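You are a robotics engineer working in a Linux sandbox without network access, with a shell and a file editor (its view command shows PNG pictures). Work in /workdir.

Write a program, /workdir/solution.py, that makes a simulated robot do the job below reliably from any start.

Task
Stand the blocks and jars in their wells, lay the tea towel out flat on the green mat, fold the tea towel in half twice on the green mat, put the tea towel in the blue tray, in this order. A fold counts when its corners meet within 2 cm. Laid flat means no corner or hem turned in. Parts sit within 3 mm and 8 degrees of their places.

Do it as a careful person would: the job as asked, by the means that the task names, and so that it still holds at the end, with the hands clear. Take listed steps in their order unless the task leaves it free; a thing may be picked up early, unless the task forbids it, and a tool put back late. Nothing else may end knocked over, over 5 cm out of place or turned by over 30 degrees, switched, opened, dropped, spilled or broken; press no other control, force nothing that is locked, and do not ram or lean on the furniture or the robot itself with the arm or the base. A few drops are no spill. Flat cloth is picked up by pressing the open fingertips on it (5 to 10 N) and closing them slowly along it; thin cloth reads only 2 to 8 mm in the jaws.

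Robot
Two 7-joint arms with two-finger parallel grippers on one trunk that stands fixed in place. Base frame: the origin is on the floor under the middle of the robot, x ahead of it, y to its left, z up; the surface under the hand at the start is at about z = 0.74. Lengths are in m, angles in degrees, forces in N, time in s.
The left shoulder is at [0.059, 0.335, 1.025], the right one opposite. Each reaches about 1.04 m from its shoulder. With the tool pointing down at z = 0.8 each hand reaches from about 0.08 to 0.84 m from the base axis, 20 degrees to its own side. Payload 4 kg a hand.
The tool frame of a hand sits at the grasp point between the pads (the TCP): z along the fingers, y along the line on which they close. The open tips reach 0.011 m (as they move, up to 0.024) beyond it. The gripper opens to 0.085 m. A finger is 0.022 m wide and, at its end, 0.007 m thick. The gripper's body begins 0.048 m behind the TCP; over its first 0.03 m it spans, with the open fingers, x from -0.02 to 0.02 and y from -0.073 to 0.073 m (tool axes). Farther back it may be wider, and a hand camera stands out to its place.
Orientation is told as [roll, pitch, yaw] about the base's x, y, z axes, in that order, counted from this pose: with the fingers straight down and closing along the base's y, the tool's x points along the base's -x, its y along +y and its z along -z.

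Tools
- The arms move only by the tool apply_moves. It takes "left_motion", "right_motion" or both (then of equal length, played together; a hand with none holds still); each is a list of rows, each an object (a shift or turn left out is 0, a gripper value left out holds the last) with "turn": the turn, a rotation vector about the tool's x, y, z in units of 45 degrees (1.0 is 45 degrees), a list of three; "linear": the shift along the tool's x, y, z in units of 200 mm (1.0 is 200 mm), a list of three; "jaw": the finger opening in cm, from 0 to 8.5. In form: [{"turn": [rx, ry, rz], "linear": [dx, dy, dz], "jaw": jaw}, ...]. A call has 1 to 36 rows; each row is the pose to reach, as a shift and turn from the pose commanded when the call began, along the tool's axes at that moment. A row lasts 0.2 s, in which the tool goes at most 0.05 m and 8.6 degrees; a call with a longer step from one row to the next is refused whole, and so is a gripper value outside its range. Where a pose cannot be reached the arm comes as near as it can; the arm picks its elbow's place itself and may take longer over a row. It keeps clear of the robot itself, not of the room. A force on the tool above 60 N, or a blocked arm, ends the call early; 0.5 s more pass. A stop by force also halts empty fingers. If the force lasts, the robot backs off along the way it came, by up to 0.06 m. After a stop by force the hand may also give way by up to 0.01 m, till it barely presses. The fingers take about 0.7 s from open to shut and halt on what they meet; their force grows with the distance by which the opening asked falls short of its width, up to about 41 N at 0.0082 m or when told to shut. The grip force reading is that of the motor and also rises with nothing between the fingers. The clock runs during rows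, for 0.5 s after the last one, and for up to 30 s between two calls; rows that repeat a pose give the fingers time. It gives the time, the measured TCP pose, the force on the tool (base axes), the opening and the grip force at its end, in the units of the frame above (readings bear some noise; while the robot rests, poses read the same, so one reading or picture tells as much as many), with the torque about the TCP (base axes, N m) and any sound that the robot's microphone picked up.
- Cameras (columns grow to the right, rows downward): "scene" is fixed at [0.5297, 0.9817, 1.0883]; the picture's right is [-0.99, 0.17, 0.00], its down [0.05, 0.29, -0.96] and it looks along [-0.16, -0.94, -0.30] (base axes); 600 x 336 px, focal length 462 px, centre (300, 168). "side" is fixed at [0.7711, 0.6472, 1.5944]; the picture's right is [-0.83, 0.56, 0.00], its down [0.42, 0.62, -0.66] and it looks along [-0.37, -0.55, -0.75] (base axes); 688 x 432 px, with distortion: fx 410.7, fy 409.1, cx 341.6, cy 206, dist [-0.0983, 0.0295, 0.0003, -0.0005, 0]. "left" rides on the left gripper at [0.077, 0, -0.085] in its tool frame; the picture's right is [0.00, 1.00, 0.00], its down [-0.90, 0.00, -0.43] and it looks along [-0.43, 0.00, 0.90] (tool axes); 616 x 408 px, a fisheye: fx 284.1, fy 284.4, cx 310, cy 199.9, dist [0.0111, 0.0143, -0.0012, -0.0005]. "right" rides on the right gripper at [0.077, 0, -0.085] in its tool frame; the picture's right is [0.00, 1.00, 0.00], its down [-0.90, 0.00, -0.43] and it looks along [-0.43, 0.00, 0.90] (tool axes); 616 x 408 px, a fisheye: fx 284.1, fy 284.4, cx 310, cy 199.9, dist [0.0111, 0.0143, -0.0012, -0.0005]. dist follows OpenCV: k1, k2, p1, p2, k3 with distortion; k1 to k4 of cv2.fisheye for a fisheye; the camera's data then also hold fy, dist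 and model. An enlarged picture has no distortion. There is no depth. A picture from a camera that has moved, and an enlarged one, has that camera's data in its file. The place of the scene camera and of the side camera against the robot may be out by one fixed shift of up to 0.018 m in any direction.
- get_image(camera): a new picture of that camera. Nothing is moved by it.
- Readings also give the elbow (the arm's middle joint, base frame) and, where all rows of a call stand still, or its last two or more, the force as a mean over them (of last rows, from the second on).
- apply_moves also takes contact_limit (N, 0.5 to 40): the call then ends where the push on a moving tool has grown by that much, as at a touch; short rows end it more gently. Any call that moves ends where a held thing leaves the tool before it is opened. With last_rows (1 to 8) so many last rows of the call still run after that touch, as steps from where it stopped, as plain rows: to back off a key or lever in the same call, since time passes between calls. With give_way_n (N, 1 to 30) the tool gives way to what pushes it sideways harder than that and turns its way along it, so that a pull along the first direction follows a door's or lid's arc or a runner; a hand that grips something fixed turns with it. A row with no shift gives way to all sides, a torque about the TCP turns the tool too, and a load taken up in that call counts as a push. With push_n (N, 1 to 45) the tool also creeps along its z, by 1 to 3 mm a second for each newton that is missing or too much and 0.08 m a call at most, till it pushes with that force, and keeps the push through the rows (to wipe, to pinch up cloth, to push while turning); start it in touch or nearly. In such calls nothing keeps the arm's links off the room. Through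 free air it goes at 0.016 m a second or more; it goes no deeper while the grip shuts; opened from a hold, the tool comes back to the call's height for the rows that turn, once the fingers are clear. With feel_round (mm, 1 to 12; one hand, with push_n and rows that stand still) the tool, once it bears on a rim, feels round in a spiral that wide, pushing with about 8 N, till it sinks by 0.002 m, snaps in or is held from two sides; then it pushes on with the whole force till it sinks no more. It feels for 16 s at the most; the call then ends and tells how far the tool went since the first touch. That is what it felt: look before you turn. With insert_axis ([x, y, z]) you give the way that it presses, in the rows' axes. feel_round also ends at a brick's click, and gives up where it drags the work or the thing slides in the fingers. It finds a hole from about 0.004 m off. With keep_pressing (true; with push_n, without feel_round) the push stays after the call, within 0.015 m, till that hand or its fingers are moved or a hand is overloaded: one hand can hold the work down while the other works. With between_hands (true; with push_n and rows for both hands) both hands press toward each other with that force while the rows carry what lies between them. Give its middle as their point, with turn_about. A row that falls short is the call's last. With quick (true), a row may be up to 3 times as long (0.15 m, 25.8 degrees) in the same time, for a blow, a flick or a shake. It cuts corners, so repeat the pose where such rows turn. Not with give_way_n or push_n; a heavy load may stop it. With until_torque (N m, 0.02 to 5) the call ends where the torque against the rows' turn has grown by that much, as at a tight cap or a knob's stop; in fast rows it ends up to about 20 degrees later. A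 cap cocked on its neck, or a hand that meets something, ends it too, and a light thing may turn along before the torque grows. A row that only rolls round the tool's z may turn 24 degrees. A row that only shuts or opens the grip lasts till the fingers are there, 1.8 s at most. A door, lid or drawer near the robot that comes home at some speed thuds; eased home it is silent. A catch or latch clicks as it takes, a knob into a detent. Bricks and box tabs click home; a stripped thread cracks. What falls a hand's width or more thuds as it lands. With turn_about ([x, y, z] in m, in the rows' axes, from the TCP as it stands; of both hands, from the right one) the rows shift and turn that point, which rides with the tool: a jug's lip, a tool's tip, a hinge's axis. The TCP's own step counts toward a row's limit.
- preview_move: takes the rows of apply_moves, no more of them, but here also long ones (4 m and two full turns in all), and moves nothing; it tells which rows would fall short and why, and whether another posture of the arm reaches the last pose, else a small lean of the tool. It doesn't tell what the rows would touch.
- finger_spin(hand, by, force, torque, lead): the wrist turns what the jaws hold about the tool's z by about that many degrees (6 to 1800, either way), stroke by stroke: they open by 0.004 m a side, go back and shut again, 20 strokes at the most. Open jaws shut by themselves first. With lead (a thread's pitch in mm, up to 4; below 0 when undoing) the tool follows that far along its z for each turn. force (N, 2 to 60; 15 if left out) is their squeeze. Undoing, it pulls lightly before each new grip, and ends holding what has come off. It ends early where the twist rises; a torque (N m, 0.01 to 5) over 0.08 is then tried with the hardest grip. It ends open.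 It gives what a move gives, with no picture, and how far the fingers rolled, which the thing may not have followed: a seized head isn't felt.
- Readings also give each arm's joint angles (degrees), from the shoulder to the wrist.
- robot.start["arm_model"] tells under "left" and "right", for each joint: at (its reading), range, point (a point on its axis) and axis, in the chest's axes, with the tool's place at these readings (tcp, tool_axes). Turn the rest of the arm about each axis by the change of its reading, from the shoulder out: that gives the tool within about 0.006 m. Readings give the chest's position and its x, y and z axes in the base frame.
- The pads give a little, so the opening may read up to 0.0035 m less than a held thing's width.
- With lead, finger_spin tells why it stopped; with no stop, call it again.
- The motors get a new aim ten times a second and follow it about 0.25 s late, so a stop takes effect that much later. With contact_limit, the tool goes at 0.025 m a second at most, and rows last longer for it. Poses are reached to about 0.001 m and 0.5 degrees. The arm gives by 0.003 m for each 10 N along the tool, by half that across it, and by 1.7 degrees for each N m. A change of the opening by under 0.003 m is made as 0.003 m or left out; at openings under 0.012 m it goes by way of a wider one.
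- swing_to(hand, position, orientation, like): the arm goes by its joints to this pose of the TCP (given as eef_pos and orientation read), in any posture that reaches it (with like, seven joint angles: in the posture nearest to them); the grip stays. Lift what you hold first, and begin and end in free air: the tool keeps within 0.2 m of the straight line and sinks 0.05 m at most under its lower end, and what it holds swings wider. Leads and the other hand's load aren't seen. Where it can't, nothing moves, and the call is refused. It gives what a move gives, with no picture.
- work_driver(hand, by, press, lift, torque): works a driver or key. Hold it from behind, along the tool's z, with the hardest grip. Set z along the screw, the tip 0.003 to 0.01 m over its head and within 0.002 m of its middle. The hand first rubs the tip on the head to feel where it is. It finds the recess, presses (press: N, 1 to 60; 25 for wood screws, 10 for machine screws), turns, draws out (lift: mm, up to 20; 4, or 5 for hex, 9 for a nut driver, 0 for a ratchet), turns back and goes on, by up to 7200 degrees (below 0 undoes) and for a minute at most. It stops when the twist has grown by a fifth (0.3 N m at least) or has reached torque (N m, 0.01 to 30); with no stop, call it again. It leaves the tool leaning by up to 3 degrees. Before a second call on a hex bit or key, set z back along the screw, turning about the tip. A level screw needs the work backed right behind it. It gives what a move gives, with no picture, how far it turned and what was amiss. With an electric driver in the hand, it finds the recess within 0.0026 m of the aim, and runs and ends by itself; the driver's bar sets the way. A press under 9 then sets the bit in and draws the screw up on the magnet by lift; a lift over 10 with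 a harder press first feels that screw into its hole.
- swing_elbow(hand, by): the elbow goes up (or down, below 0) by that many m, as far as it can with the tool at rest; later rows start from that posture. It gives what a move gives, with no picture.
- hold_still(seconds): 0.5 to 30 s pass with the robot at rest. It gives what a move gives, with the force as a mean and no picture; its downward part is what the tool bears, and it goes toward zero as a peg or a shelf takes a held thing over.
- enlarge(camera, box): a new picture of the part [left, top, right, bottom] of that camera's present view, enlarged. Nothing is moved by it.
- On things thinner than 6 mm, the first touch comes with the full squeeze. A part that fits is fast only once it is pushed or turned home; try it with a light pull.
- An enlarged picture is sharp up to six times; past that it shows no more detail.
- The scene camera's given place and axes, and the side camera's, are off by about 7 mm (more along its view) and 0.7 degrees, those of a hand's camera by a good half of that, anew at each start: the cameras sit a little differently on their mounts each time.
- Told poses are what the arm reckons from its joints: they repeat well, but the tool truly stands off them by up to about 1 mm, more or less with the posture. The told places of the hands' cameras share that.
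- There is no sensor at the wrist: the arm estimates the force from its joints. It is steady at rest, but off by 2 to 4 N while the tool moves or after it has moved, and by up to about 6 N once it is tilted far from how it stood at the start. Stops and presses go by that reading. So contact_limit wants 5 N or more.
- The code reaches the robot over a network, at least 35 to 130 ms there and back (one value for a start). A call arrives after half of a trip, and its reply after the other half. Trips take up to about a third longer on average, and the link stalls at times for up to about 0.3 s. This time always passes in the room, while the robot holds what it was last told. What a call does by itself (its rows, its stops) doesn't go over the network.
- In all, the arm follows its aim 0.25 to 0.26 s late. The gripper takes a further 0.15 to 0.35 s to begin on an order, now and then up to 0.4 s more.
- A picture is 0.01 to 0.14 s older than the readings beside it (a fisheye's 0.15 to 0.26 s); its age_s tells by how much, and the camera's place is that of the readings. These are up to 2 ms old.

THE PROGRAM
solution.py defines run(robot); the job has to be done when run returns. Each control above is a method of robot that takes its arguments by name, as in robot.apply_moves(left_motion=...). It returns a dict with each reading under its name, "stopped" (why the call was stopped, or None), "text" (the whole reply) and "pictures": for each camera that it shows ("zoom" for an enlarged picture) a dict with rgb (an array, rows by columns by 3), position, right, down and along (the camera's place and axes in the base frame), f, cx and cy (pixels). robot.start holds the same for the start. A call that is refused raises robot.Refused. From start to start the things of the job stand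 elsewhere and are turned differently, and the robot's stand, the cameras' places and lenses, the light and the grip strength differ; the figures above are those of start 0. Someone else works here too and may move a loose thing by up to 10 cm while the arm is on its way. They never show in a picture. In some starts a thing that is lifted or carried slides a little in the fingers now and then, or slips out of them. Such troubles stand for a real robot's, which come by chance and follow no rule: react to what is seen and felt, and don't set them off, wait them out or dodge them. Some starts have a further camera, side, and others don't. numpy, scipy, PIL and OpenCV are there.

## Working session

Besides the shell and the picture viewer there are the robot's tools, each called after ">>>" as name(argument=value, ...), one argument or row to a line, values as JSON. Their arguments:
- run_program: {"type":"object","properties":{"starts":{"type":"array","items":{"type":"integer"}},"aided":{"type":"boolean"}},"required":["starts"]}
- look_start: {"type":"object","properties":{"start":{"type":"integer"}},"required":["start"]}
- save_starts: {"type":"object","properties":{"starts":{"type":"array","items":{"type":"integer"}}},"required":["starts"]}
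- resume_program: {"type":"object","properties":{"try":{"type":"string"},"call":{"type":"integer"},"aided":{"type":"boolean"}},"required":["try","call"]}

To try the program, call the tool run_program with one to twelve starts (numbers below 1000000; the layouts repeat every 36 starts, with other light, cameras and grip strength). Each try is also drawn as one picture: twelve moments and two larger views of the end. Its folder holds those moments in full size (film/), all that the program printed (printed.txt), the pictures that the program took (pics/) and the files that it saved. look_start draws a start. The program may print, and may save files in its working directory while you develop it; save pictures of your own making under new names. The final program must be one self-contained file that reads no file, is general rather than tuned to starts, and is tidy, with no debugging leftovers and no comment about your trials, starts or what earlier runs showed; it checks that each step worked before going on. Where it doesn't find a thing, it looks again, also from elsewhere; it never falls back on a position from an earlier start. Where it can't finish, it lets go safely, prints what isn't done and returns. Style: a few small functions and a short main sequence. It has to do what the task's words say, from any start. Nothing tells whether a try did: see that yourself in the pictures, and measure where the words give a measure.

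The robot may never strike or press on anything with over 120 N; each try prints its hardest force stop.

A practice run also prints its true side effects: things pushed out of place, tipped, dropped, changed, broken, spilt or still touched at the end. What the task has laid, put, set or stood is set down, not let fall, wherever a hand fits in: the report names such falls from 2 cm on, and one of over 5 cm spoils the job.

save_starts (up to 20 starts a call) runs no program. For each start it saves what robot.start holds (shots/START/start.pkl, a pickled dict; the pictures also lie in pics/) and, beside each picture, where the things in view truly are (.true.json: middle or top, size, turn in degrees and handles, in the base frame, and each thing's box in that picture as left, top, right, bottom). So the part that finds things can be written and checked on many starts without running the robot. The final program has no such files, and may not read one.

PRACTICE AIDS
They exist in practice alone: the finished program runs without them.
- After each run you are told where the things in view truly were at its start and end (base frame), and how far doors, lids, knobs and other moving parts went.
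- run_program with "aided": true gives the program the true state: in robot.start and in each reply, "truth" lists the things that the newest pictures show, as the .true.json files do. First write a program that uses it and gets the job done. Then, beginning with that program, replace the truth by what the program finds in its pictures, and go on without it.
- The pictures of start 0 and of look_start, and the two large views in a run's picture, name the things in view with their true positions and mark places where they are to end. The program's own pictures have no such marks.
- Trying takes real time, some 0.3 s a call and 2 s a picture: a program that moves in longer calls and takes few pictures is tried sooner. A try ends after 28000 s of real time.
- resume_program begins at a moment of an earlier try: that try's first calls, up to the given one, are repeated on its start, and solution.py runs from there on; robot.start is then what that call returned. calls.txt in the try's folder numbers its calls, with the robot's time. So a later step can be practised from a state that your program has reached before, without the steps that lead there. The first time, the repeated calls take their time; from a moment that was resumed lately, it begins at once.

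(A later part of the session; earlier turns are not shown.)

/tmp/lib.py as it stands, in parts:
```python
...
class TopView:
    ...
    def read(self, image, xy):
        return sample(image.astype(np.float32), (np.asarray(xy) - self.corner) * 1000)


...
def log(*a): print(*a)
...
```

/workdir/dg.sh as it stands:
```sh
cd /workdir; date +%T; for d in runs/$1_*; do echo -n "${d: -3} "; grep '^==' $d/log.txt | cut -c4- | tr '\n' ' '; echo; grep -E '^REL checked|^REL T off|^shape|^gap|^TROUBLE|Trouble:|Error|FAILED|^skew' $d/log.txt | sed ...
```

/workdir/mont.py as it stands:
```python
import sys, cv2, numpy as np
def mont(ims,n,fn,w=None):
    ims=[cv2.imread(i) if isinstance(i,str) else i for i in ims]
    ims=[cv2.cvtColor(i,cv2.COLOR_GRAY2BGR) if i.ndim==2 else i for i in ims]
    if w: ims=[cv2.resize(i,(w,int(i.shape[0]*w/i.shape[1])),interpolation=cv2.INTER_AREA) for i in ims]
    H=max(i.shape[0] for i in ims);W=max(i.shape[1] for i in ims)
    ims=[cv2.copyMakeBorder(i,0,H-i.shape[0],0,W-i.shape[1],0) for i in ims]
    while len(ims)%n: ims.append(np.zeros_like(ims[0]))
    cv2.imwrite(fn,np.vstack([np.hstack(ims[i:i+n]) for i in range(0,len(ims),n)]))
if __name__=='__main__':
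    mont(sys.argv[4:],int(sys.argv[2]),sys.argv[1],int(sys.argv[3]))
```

```bash
cd /workdir && python3 mont.py v/m.png 6 330 runs/085_start263/t{081,102,111,133,154,175,184,198,207,221,235}.jpg runs/085_start279/t122.jpg runs/085_start275/t{082,110,131,159,170,192,213,224}.jpg runs/085_start282/t{113,133,161,172}.jpg; for d in runs/083_* runs/084_* runs/085_*; do if grep -q '== FOLD2' $d/log.txt; then echo -n "${d: -3} $(grep '^shear' $d/log.txt | tail -1 | cut -c1-10) "; grep '^REL checked' $d/log.txt | sed -n '1p;$p' | sed 's/REL checked//;s/ at.*//' | tr '\n' ' '; echo; fi; done
```

```text
224 shear -3.0  [[164 -4 1] [152 1 0] [-161 2 2] [-154 1 0]]  [[4 2 10] [-2 4 10] [-5 -2 2] [2 -3 0]] 
229 shear -5.9  [[158 2 0] [158 2 3] [-156 -2 9] [-160 -1 0]]  [[5 1 12] [-2 3 12] [0 -2 3] [-3 -3 0]] 
242 shear -6.9  [[159 -11 0] [156 0 0] [-160 6 2] [-155 6 0]]  [[2 -6 13] [-2 3 16] [-2 1 1] [2 1 0]] 
245 shear -8.4  [[163 -10 1] [155 -2 3] [-163 8 0] [-155 4 0]]  [[7 -2 6] [-8 1 3] [-4 2 1] [4 -1 0]] 
247 shear -3.1  [[160 0 0] [156 2 3] [-160 0 7] [-156 -2 5]]  [[4 1 14] [-2 4 14] [-2 -2 3] [0 -4 1]] 
248 shear -10.  [[163 -2 0] [154 6 3] [-163 0 4] [-153 -4 1]]  [[120 -52 3] [-44 14 4] [-44 21 3] [-34 16 0]] 
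249 shear -11.  [[162 0 1] [155 1 9] [-162 3 2] [-156 -3 0]]  [[6 3 12] [-6 2 3] [-4 1 2] [2 -5 0]] 
251 shear -11.  [[161 -4 3] [154 2 5] [-162 2 4] [-154 0 1]]  [[0 -1 5] [-6 3 2] [0 0 1] [7 -3 0]] 
252 shear -3.8  [[161 -4 0] [156 3 3] [-160 2 1] [-156 -1 0]]  [[6 1 11] [-3 3 1] [-4 0 2] [0 -3 0]] 
253 shear -5.3  [[159 -2 0] [157 2 3] [-161 0 1] [-156 0 0]]  [[4 -2 10] [-2 4 8] [-4 -2 1] [2 0 0]] 
254 shear -6.2  [[157 1 2] [153 8 2] [-165 5 0] [-144 -13 3]]  [[2 6 11] [-8 10 16] [-8 0 0] [14 -16 2]] 
255 shear -9.0  [[158 -1 0] [156 2 6] [-160 1 2] [-156 -1 0]]  [[6 3 8] [-4 4 4] [-3 -3 2] [2 -4 0]] 
258 shear -4.5  [[159 -2 0] [159 2 4] [-159 1 7] [-158 -2 1]]  [[8 0 11] [-3 3 9] [-3 1 3] [-2 -4 1]] 
259 shear -7.9  [[160 0 1] [156 4 2] [-160 0 13] [-156 -4 2]]  [[4 2 10] [-5 2 13] [-3 0 7] [4 -5 2]] 
248 shear -4.6  [[160 -2 0] [156 0 7] [-160 4 6] [-155 -2 3]]  [[6 2 10] [-4 0 4] [-2 4 4] [0 -6 1]] 
253 shear -6.0  [[158 -2 0] [157 2 3] [-160 0 1] [-156 2 0]]  [[9 6 6] [-2 3 4] [-5 -5 1] [-1 -3 0]] 
261 shear -12.  [[159 -2 0] [154 2 0] [-162 2 5] [-152 -2 2]]  [[6 0 9] [-2 4 17] [-7 0 3] [3 -4 0]] 
264 shear -15.  [[162 -4 0] [154 2 5] [-162 2 2] [-154 0 0]]  [[4 0 12] [-7 2 3] [-3 0 2] [5 -2 0]] 
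271 shear -1.4  [[158 -2 1] [158 0 3] [-159 4 3] [-157 -2 1]]  [[5 4 9] [-1 3 11] [-3 -1 4] [-2 -6 1]] 
274 shear -6.9  [[160 -1 0] [154 1 3] [-160 1 4] [-155 0 0]]  [[4 1 9] [-4 0 11] [-2 0 4] [2 -2 0]] 
279 shear -9.2  [[158 0 0] [152 4 6] [-165 7 1] [-144 -11 0]]  [[2 4 9] [-10 7 2] [-8 2 0] [14 -14 0]] 
```

View /workdir/v/m.png

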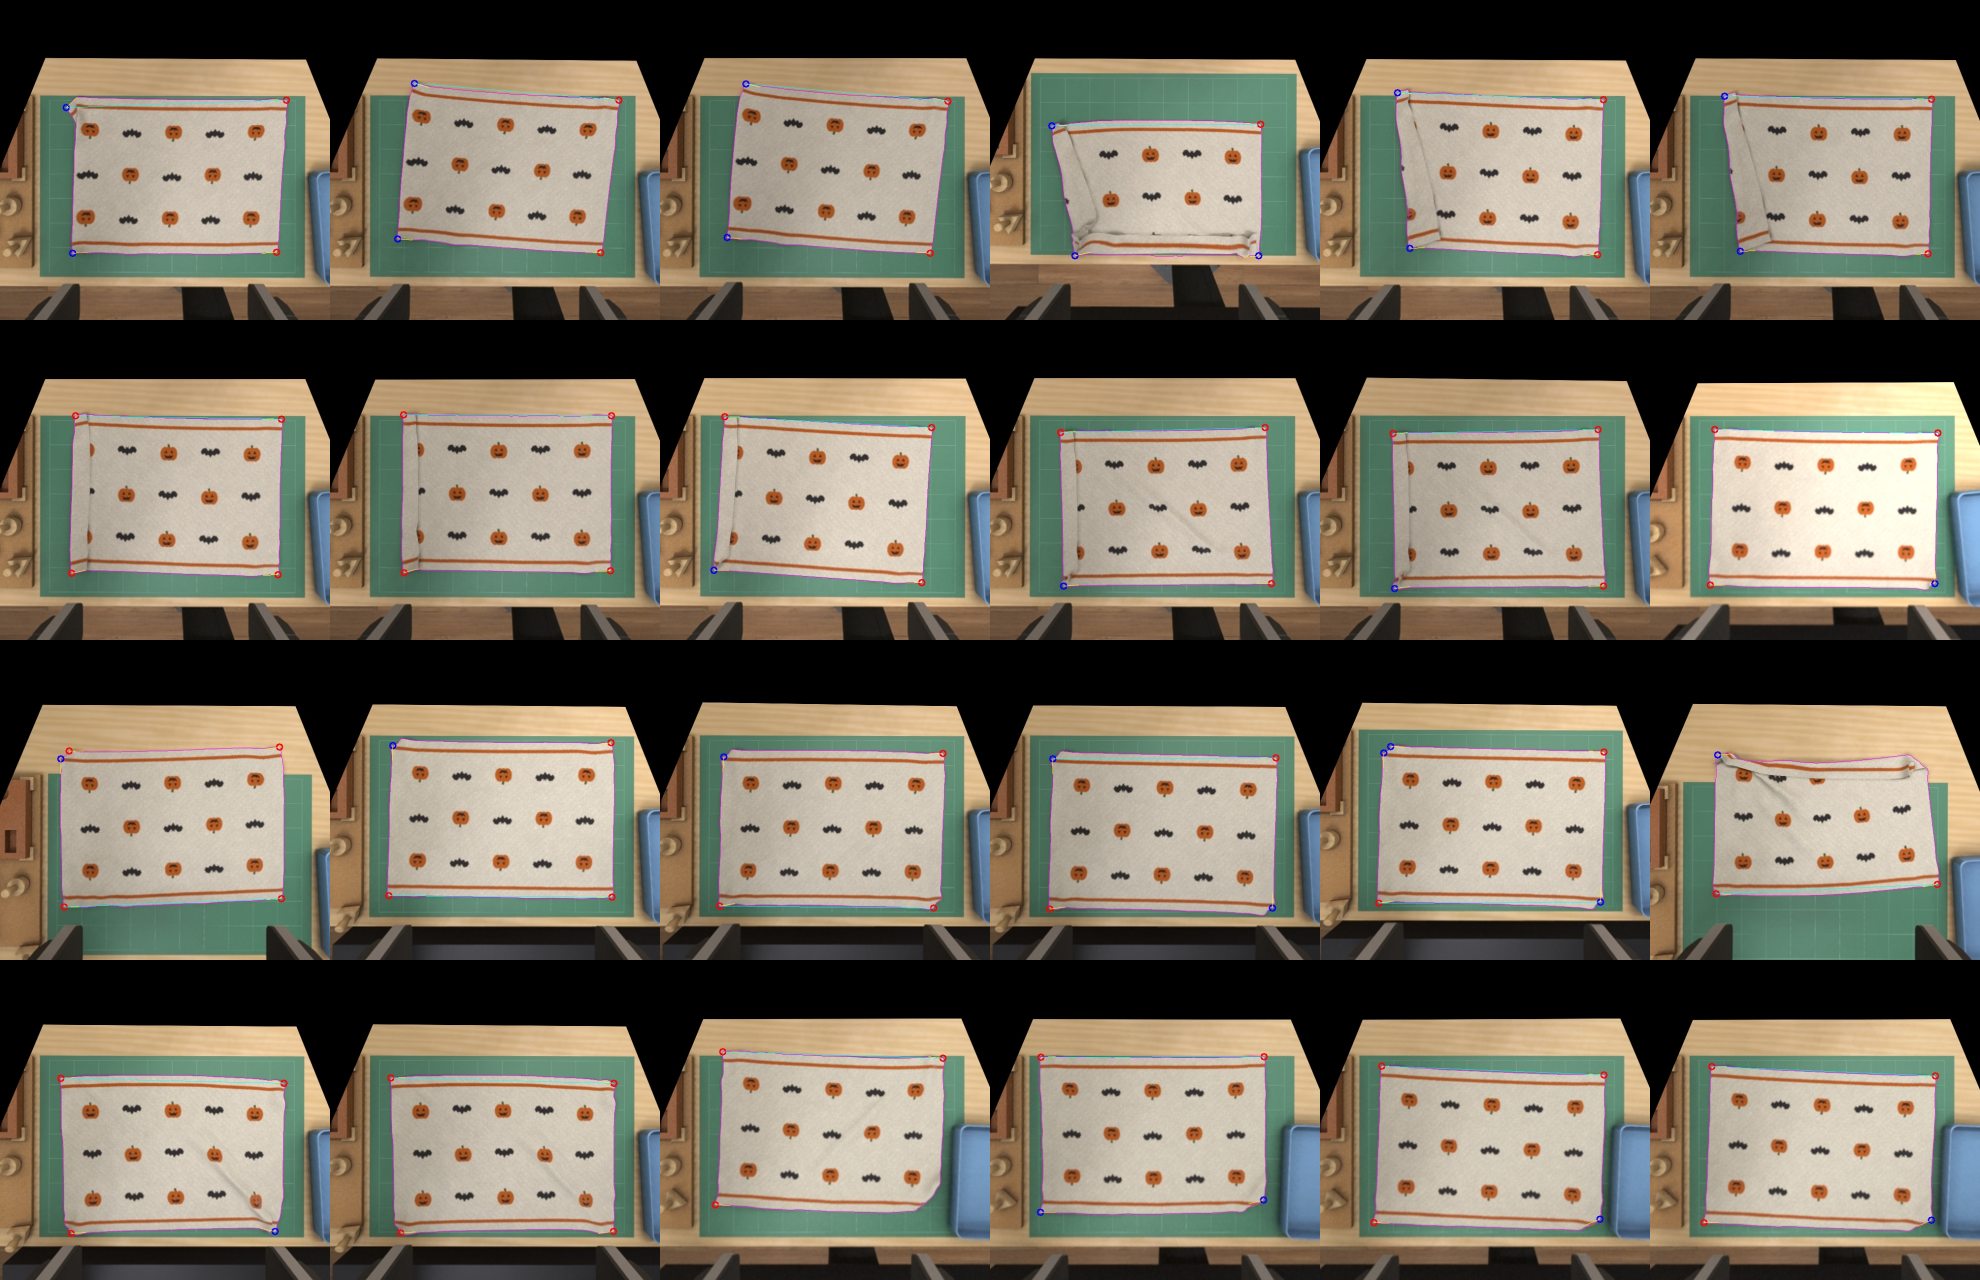

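```bash
cd /workdir && sed -n 42,54p src/xlib.py | cut -c1-260; sed -n 78,88p src/xlib.py | cut -c1-260; grep -l -E '^(T2|TMID|Tmid|T )' runs/0[2-7]*/log.txt | head -20; grep -h -E 'PLAN|T2\(|Tmid\(' src/e*.py | cut -c1-200; for d in runs/0[3-6][0-9]_*; do n=$(grep -c '^REL' $d/log.txt 2>/dev/null); [ "${n:-0}" -gt 0 ] && [ $(ls -d runs/${d:5:3}_* | wc -l) = 1 ] && echo "${d:5:3} $(grep -v -E '^(#|REL|CAL|TRAY|SEE|TOWEL|NOW|shape)' $d/log.txt | head -2 | tr '\n' ' ' | cut -c1-70) || $(grep '^REL' $d/log.txt | tail -1 | cut -c5-110)"; done
```

```text
def Tmid(self,towel,w=0.055,gap=0.012,steps=16,push=8,insets=(0.018,0.018)):
    middle,line=towel.frame(); out=left_of(line)
    e=towel.edge(middle,out)
    pinch2(self,across(self,towel,e-(gap+w/2)*out,w,insets),steps,push); rel(self,'T pinched'); dbg_side(self,'T pinched',lefthand(self),0.06)
    self.rise(0.14); self.arms.rest(); rel(self,'T hang'); dbg_side(self,'T hang',lefthand(self,0.84),0.17)
    lay(self,at(e-(gap+w/2)*out,0),0.158-gap-w)
def edge2(self,towel,side,over,w,inset=0.016,tilt=0,lean=3.5):
    middle,line=towel.frame(); outward=-side*left_of(line); P={}
    for hand,yaw in (("left",-90),("right",-270)):
        end=towel.edge(towel.edge(middle,outward)-0.03*outward,SIDE[hand]*line)
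        e=towel.edge(end-inset*SIDE[hand]*line,outward)
        P[hand]=Pinch(e-(over+w/2)*outward,-outward,yaw,-outward*w/2,width=w,lean=-lean*outward*(over<0),tilt=tilt)
    return P,outward
def T2(self,towel,side,over,w,push=8,inset=0.02,tilt=0,lean=7):
    P,outward=edge2(self,towel,side,over,w,inset,tilt,lean); pinch2(self,P,16,push)
    rel(self,'T pinched'); dbg_side(self,'T pinched',lefthand(self),0.06)
    end=mid(self); hang=0.158-over-w
    self.rise(0.14); self.arms.rest(); rel(self,'T hang'); dbg_side(self,'T hang',lefthand(self,0.84),0.17)
    end=end[:2]-outward*0.03
    self.carry([at(end-outward*0.13,TABLE_Z+hang+0.035)],self.mat.left)
    self.carry([at(end-outward*0.11,TABLE_Z+hang+0.01),at(end-outward*0.07,TABLE_Z+0.03+hang*0.55),at(end-outward*0.03,TOUCH_Z+0.03),at(end,TOUCH_Z+0.009)],self.mat.left,step=0.015)
    spot=lefthand(self)-at(outward*0.03,0); rel(self,'down'); dbg_side(self,'down',spot,0.1)
    self.arms.play({hand:[self.arms.pose(hand).moved(at(outward*shift,0),jaw=jaw) for shift,jaw in ((0,0.01),(0.004,0.025),(0.01,0.045),(0.016,0.065),(0.022,0.08),(0.022,0.08))] for hand in HANDS})
    self.rise(0.05); rel(self,'off'); dbg_side(self,'off',spot,0.1)
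runs/027_start140/log.txt
PLAN={78:(48,3,7,-7),79:(40,3,7,-7),80:(33,3,7,-7),81:(48,3,4,-4,0.015,20),82:(38,3,4,-4,0.015,20)}
        w=setup(robot); hang(w,*PLAN[RUN])
046 {'steps': 12, 'tries': 1, 'ex': 0.05, 'bias': 0.002, 'tilt': 3, 'pics' || off [[8 11 0] [10 11 2] [-10 1 0] [-8 -22 0]] at [576, 155] spread 38 w 34.8 35.2
047 {'steps': 12, 'tries': 1, 'ex': 0.05, 'bias': 0.002, 'tilt': 3, 'pics' || off [[28 50 3] [39 -148 3] [-35 52 2] [-31 47 0]] at [383, 116] spread 213 w 80.3 80.7
048 {'steps': 12, 'tries': 1, 'ex': 0.05, 'bias': 0.002, 'tilt': 3, 'pics' || off [[57 26 0] [75 16 0] [-59 48 8] [-72 -92 2]] at [467, 106] spread 182 w 80.3 79.5
049 {'steps': 12, 'tries': 1, 'ex': 0.05, 'bias': 0.002, 'tilt': 3, 'pics' || off [[-8 26 32] [-8 30 32] [-2 32 0] [18 -88 1]] at [402, 141] spread 125 w 79.9 80.7
050 {'steps': 12, 'tries': 1, 'ex': 0.05, 'bias': 0.002, 'tilt': 3, 'pics' || off [[1 3 18] [1 0 15] [3 2 0] [-5 -4 0]] at [392, 163] spread 20 w 79.9 79.9
051 {'steps': 12, 'tries': 1, 'ex': 0.05, 'bias': 0.002, 'pics': 1, 'short || ironed [[-2 0 8] [-2 2 6] [-2 1 5] [6 -4 4]] at [376, -195] spread 10 w 78.1 78.4
052 {'steps': 12, 'tries': 1, 'ex': 0.05, 'bias': 0.002, 'pics': 1, 'short || ironed [[-4 4 7] [-8 4 6] [-6 2 4] [19 -10 4]] at [377, -196] spread 31 w 78.4 78.8
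054 {'steps': 12, 'tries': 1, 'ex': 0.03, 'bias': 0.002, 'pics': 1, 'short || ironed [[2 4 18] [0 5 17] [0 3 4] [0 -12 4]] at [330, -200] spread 21 w 78.4 78.4
055 {'steps': 12, 'tries': 1, 'ex': 0.03, 'bias': 0.002, 'pics': 1, 'short || ironed [[3 4 14] [1 6 13] [0 4 9] [-3 -12 6]] at [366, -190] spread 20 w 78.8 78.1
056 {'steps': 12, 'tries': 1, 'ex': 0.03, 'bias': 0.002, 'pics': 1, 'short || ironed [[2 4 14] [0 6 13] [-2 2 10] [-1 -12 6]] at [368, -198] spread 19 w 78.4 78.4
057 {'steps': 12, 'tries': 1, 'ex': 0.03, 'bias': 0.002, 'pics': 1, 'short || ironed [[4 6 13] [0 6 12] [-2 3 9] [-1 -14 4]] at [367, -195] spread 22 w 74.7 78.4
058 {'steps': 12, 'tries': 1, 'ex': 0.03, 'bias': 0.002, 'pics': 1, 'short || ironed [[4 -2 16] [0 6 16] [-2 4 10] [-1 -9 6]] at [366, -199] spread 18 w 78.8 78.1
059 {'steps': 12, 'tries': 1, 'ex': 0.03, 'bias': 0.002, 'pics': 1, 'short || ironed [[1 0 12] [-2 6 11] [-2 5 6] [2 -11 5]] at [341, -205] spread 18 w 78.1 78.4
060 {'steps': 12, 'tries': 1, 'ex': 0.03, 'bias': 0.002, 'pics': 1, 'short || ironed [[-6 4 15] [-8 7 12] [-8 6 5] [22 -18 4]] at [366, -199] spread 39 w 78.1 78.4
061 {'steps': 12, 'tries': 1, 'ex': 0.03, 'bias': 0.002, 'pics': 1, 'short || ironed [[-1 -18 17] [-2 6 19] [-3 6 6] [5 6 4]] at [344, -240] spread 28 w 85.1 65.5
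062 {'steps': 12, 'tries': 1, 'ex': 0.03, 'bias': 0.002, 'pics': 1, 'short || pat [[-1 -13 14] [-2 5 16] [-2 4 6] [5 4 4]] at [364, -178] spread 21 w 85.1 14.4
063 {'steps': 12, 'tries': 1, 'ex': 0.03, 'bias': 0.002, 'pics': 1, 'short || pat [[0 -10 15] [-2 4 16] [-3 4 6] [4 4 4]] at [371, -180] spread 18 w 85.1 14.4
064 {'steps': 12, 'tries': 1, 'ex': 0.03, 'bias': 0.002, 'pics': 1, 'short || pat [[2 -8 15] [-2 2 17] [-4 1 5] [4 4 4]] at [344, -190] spread 16 w 85.1 13.7
066 {'steps': 12, 'tries': 1, 'ex': 0.03, 'bias': 0.002, 'pics': 1}  || off [[73 -53 0] [-14 50 2] [-1 50 0] [-58 -46 0]] at [555, 113] spread 135 w 35.5 35.2
067 {'steps': 12, 'tries': 1, 'ex': 0.03, 'bias': 0.002, 'pics': 1}  || off [[71 -84 0] [-21 66 2] [-9 66 0] [-42 -49 0]] at [563, 99] spread 176 w 35.5 34.8
068 {'steps': 12, 'tries': 1, 'ex': 0.03, 'bias': 0.002, 'pics': 1}  || off [[45 -63 0] [-7 38 1] [4 44 3] [-42 -19 0]] at [460, 122] spread 115 w 35.5 35.5
069 {'steps': 12, 'tries': 1, 'ex': 0.03, 'bias': 0.002, 'pics': 1}  || ironed [[3 -1 11] [-4 4 6] [-2 2 2] [4 -5 0]] at [331, 170] spread 13 w 53.3 53.3
```

```bash
cd /workdir && cat > /tmp/f6.py <<'E'
import re,glob,sys,numpy as np
for d in sorted(sum([glob.glob('/workdir/runs/%s_*'%r) for r in sys.argv[1:]],[])):
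    L=open(d+'/log.txt').read().split('== FLAT')[0].split('\n'); out=[]; see=None
    for l in L:
        if l.startswith('SEE'): see=l
        if l.startswith('TOWEL'): tw=l
        if l.startswith('== ') and l[3:] not in ('PARTS',) and see:
            tips=eval(re.search(r'tips (\[.*?\])',see).group(1)); h=eval(re.search(r'hems (\[.*?\])',see).group(1))
            out.append('%s:%s'%(l[3:5] if l[3:6]!='mis' else l[3:7],'%d/%dc%d'%(h[0][0],h[1][0],sum(t>0.75 for t in tips)) if h else '-'))
    print(d[-3:],' '.join(out))
E
python3 /tmp/f6.py 083 084 | cut -c1-330; for s in 157 184 206 210; do grep '^REL checked' runs/073_start$s/log.txt | sed 's/REL checked//;s/ at.*//' | tr '\n' ' '; echo; done
```

```text
218 pu:- pu:- la:- wi:39/12c2 sl:22/12c2 sl:18/12c2 sl:16/8c3 la:16/8c3 la:- sl:9/10c3 sl:7/11c3 tu:8/9c4 wi:3/54c3 sl:3/45c3
224 pu:- la:16/40c2 wi:18/31c2 sl:19/30c2 sl:5/29c2 wi:4/29c2 sl:4/30c2 sl:4/29c2 la:4/29c2 wi:10/50c4 sl:11/54c3 la:5/52c3 la:- No:3/9c4
226 pu:- sl:3/9c4 No:2/7c4
229 pu:- la:31/9c3 sl:3/8c4 No:2/8c4
230 pu:- la:- mish:48/105c2 pu:- sl:30/19c2 la:30/19c2 wi:34/30c2 sl:34/31c2 la:34/32c2 la:- wi:53/24c4 sl:31/25c3 sl:29/25c3 sl:28/25c4
231 pu:- sl:3/8c4 No:1/6c4
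236 mish:- pu:- pu:- sl:2/11c4 sl:2/10c4 tu:1/8c4 la:8/57c2 wi:33/8c3 sl:35/6c3 la:35/7c3 la:- No:3/8c4
237 pu:- la:- sl:24/25c2 sl:22/15c3 wi:21/14c3 sl:20/13c3 wi:20/13c3 sl:20/13c3 la:20/13c3 la:- la:- pu:- mish:- pu:-
238 pu:- la:- la:- sl:2/9c4 No:2/8c4
242 mish:- pu:- la:2/36c3 sl:2/10c4 No:2/9c4
245 pu:- sl:2/9c4 No:2/7c4
247 pu:- la:34/9c2 wi:37/29c3 sl:38/29c3 la:34/29c2 la:- tu:8/3c4 la:- sl:2/12c4 sl:1/7c4 No:1/6c4
248 pu:3/15c4 sl:1/9c4 sl:1/8c4
249 pu:3/24c3 sl:3/9c4 sl:2/6c4
250 pu:44/35c1 re:34/41c2 wi:36/42c2 sl:33/37c2 miss:34/37c2 wi:36/39c2 sl:35/36c2 miss:36/37c2 tu:- la:29/25c3 sl:27/25c3 sl:27/24c3 re:35/28c3 wi:-
251 pu:4/8c4 sl:1/8c4 sl:2/7c4
252 pu:- la:30/5c3 re:9/3c4 sl:9/3c4 tu:52/8c3 re:2/8c4 sl:1/7c4
253 pu:3/35c3 re:3/9c4 sl:4/8c4
254 pu:- la:82/43c3 re:- la:19/9c3 sl:17/11c2 sl:9/9c3 sl:8/8c3
255 pu:4/9c4 sl:1/9c4 sl:5/8c4
256 pu:- la:- la:- la:- la:- la:- la:- la:- pu:- la:- la:- la:- la:- la:- la:- la:- pu:- la:- la:- la:-
257 pu:3/7c3 sl:- la:2/7c4 sl:5/6c4
258 pu:60/19c3 re:5/11c4 sl:2/11c4 sl:2/8c4
259 pu:4/8c4 sl:1/6c4
 [[156 0 0] [159 -16 2] [-155 9 6] [-160 6 0]]  [[8 6 6] [-10 -10 7] [5 4 6] [-4 0 0]]  [[153 -2 0] [157 6 3] [-153 0 16] [-158 -4 0]]  [[28 -12 11] [-43 2 1] [9 10 1] [5 1 0]] 
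 [[-162 -2 0] [-154 2 0] [159 0 5] [156 0 0]]  [[-159 1 0] [-151 5 0] [156 -1 8] [154 -4 0]]  [[0 -2 0] [8 3 0] [-12 -3 1] [6 1 11]]  [[159 -1 1] [158 13 3] [-159 7 2] [-157 -20 0]]  [[7 -14 11] [-7 14 3] [-2 13 0] [2 -13 0]] 
 [[-160 -1 0] [-158 1 3] [160 4 1] [158 -3 0]]  [[1 2 0] [3 5 1] [-8 -8 15] [4 0 16]] 
 [[-159 2 1] [-154 1 0] [156 -4 0] [157 2 1]]  [[-7 -1 2] [-3 -2 0] [15 -3 21] [-5 5 6]] 
```

```bash
cd /workdir; grep -h '^TRAY' runs/085_start253/log.txt runs/084_start253/log.txt; grep -A30 'REL T pinched' runs/084_start253/log.txt | grep -v enlarge | head -16 | cut -c1-150; python3 mont.py v/m.png 5 400 $(ls runs/085_start261/s*.jpg | tail -9) runs/085_start261/$(ls runs/085_start261 | grep '^t' | tail -1) $(ls runs/085_start279/s*.jpg | tail -8 | head -5)
```

```text
TRAY [0.3262, -0.2225] -3.4212 0.2149 0.278
TRAY [0.3325, -0.2375] -0.9548 0.2132 0.2784
TRAY [0.3322, -0.2371] -0.8303 0.213 0.278
TRAY [0.3287, -0.2212] -3.5362 0.2145 0.2788
TRAY [0.3332, -0.235] -1.0416 0.2135 0.2785
TRAY [0.3331, -0.2352] -1.0742 0.2134 0.2781
REL T pinched [[4 -2 10] [-2 3 8] [-4 -1 1] [2 -1 0]] at [258, 190] spread 12 w 85.0 9.4
# 196 mv 5s 402.0 r [0.3307 0.007 0.8126] [-4.3 0.1 -177.4] F[0.4 -0.2 -2.9] w0.0086 g22 e[0.22 -0.16 1.38]  
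# 197 mv 11s 404.6 r [0.3353 -0.0997 0.8363] [-0.1 -0.2 178.8] F[0.3 0.7 -1.8] w0.0086 g22 e[0.2 -0.22 1.4]  
tray shift [0.0, 0.0]
REL T rim [[3 -7 10] [-3 3 7] [-3 2 1] [2 2 0]] at [266, 64] spread 14 w 85.0 8.6
# 200 mv 23s 409.6 r [0.3317 -0.3155 0.7743] [0.1 -0.1 178.9] F[-0.5 1.5 -0.5] w0.0086 g22 e[0.27 -0.33 1.39]  
tray shift [0.0, -1.0]
REL T down [[-10 -20 14] [-10 -2 11] [-8 0 6] [26 22 30]] at [270, -121] spread 58 w 85.0 8.6
# 203 mv 7s 411.8 r [0.3324 -0.3192 0.7743] [0.0 -0.1 178.9] F[0.2 0.3 -1.0] w0.0663 g0 e[0.27 -0.34 1.39]  
# 204 mv 1s 413.0 r [0.3324 -0.3195 0.8345] [0.0 0.0 178.9] F[-0.3 0.2 -0.4] w0.0663 g0 e[0.19 -0.34 1.42]  
REL T off [[-10 -20 14] [-10 -2 10] [-7 0 5] [26 22 30]] at [271, -120] spread 57 w 85.0 66.3
# 206 mv 1s 414.0 r [0.3314 -0.3191 0.9002] [0.0 0.1 178.9] F[0.0 -0.3 -1.8] w0.0663 g0 e[0.12 -0.34 1.44]  
# 207 swing_to 2s 416.9 r [0.3449 -0.2781 1.0563] [2.0 -10.8 179.7] F[0.1 -0.2 -2.3] w0.0663 g0 e[0.11 -0.33 1.44]  
# 208 mv 1s 418.2 r [0.3454 -0.2792 1.0563] [2.0 -10.8 179.7] F[-0.1 -0.1 -2.2] w0.0850 g0 e[0.11 -0.33 1.44]  
TRAY [0.3331, -0.2352] -1.0742 0.2134 0.2781
# 210 swing_to 1s 419.6 r [0.3329 -0.2339 1.0468] [3.8 -10.5 179.6] F[0.5 -0.1 -1.0] w0.0850 g0 e[0.11 -0.32 1.44]  
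```

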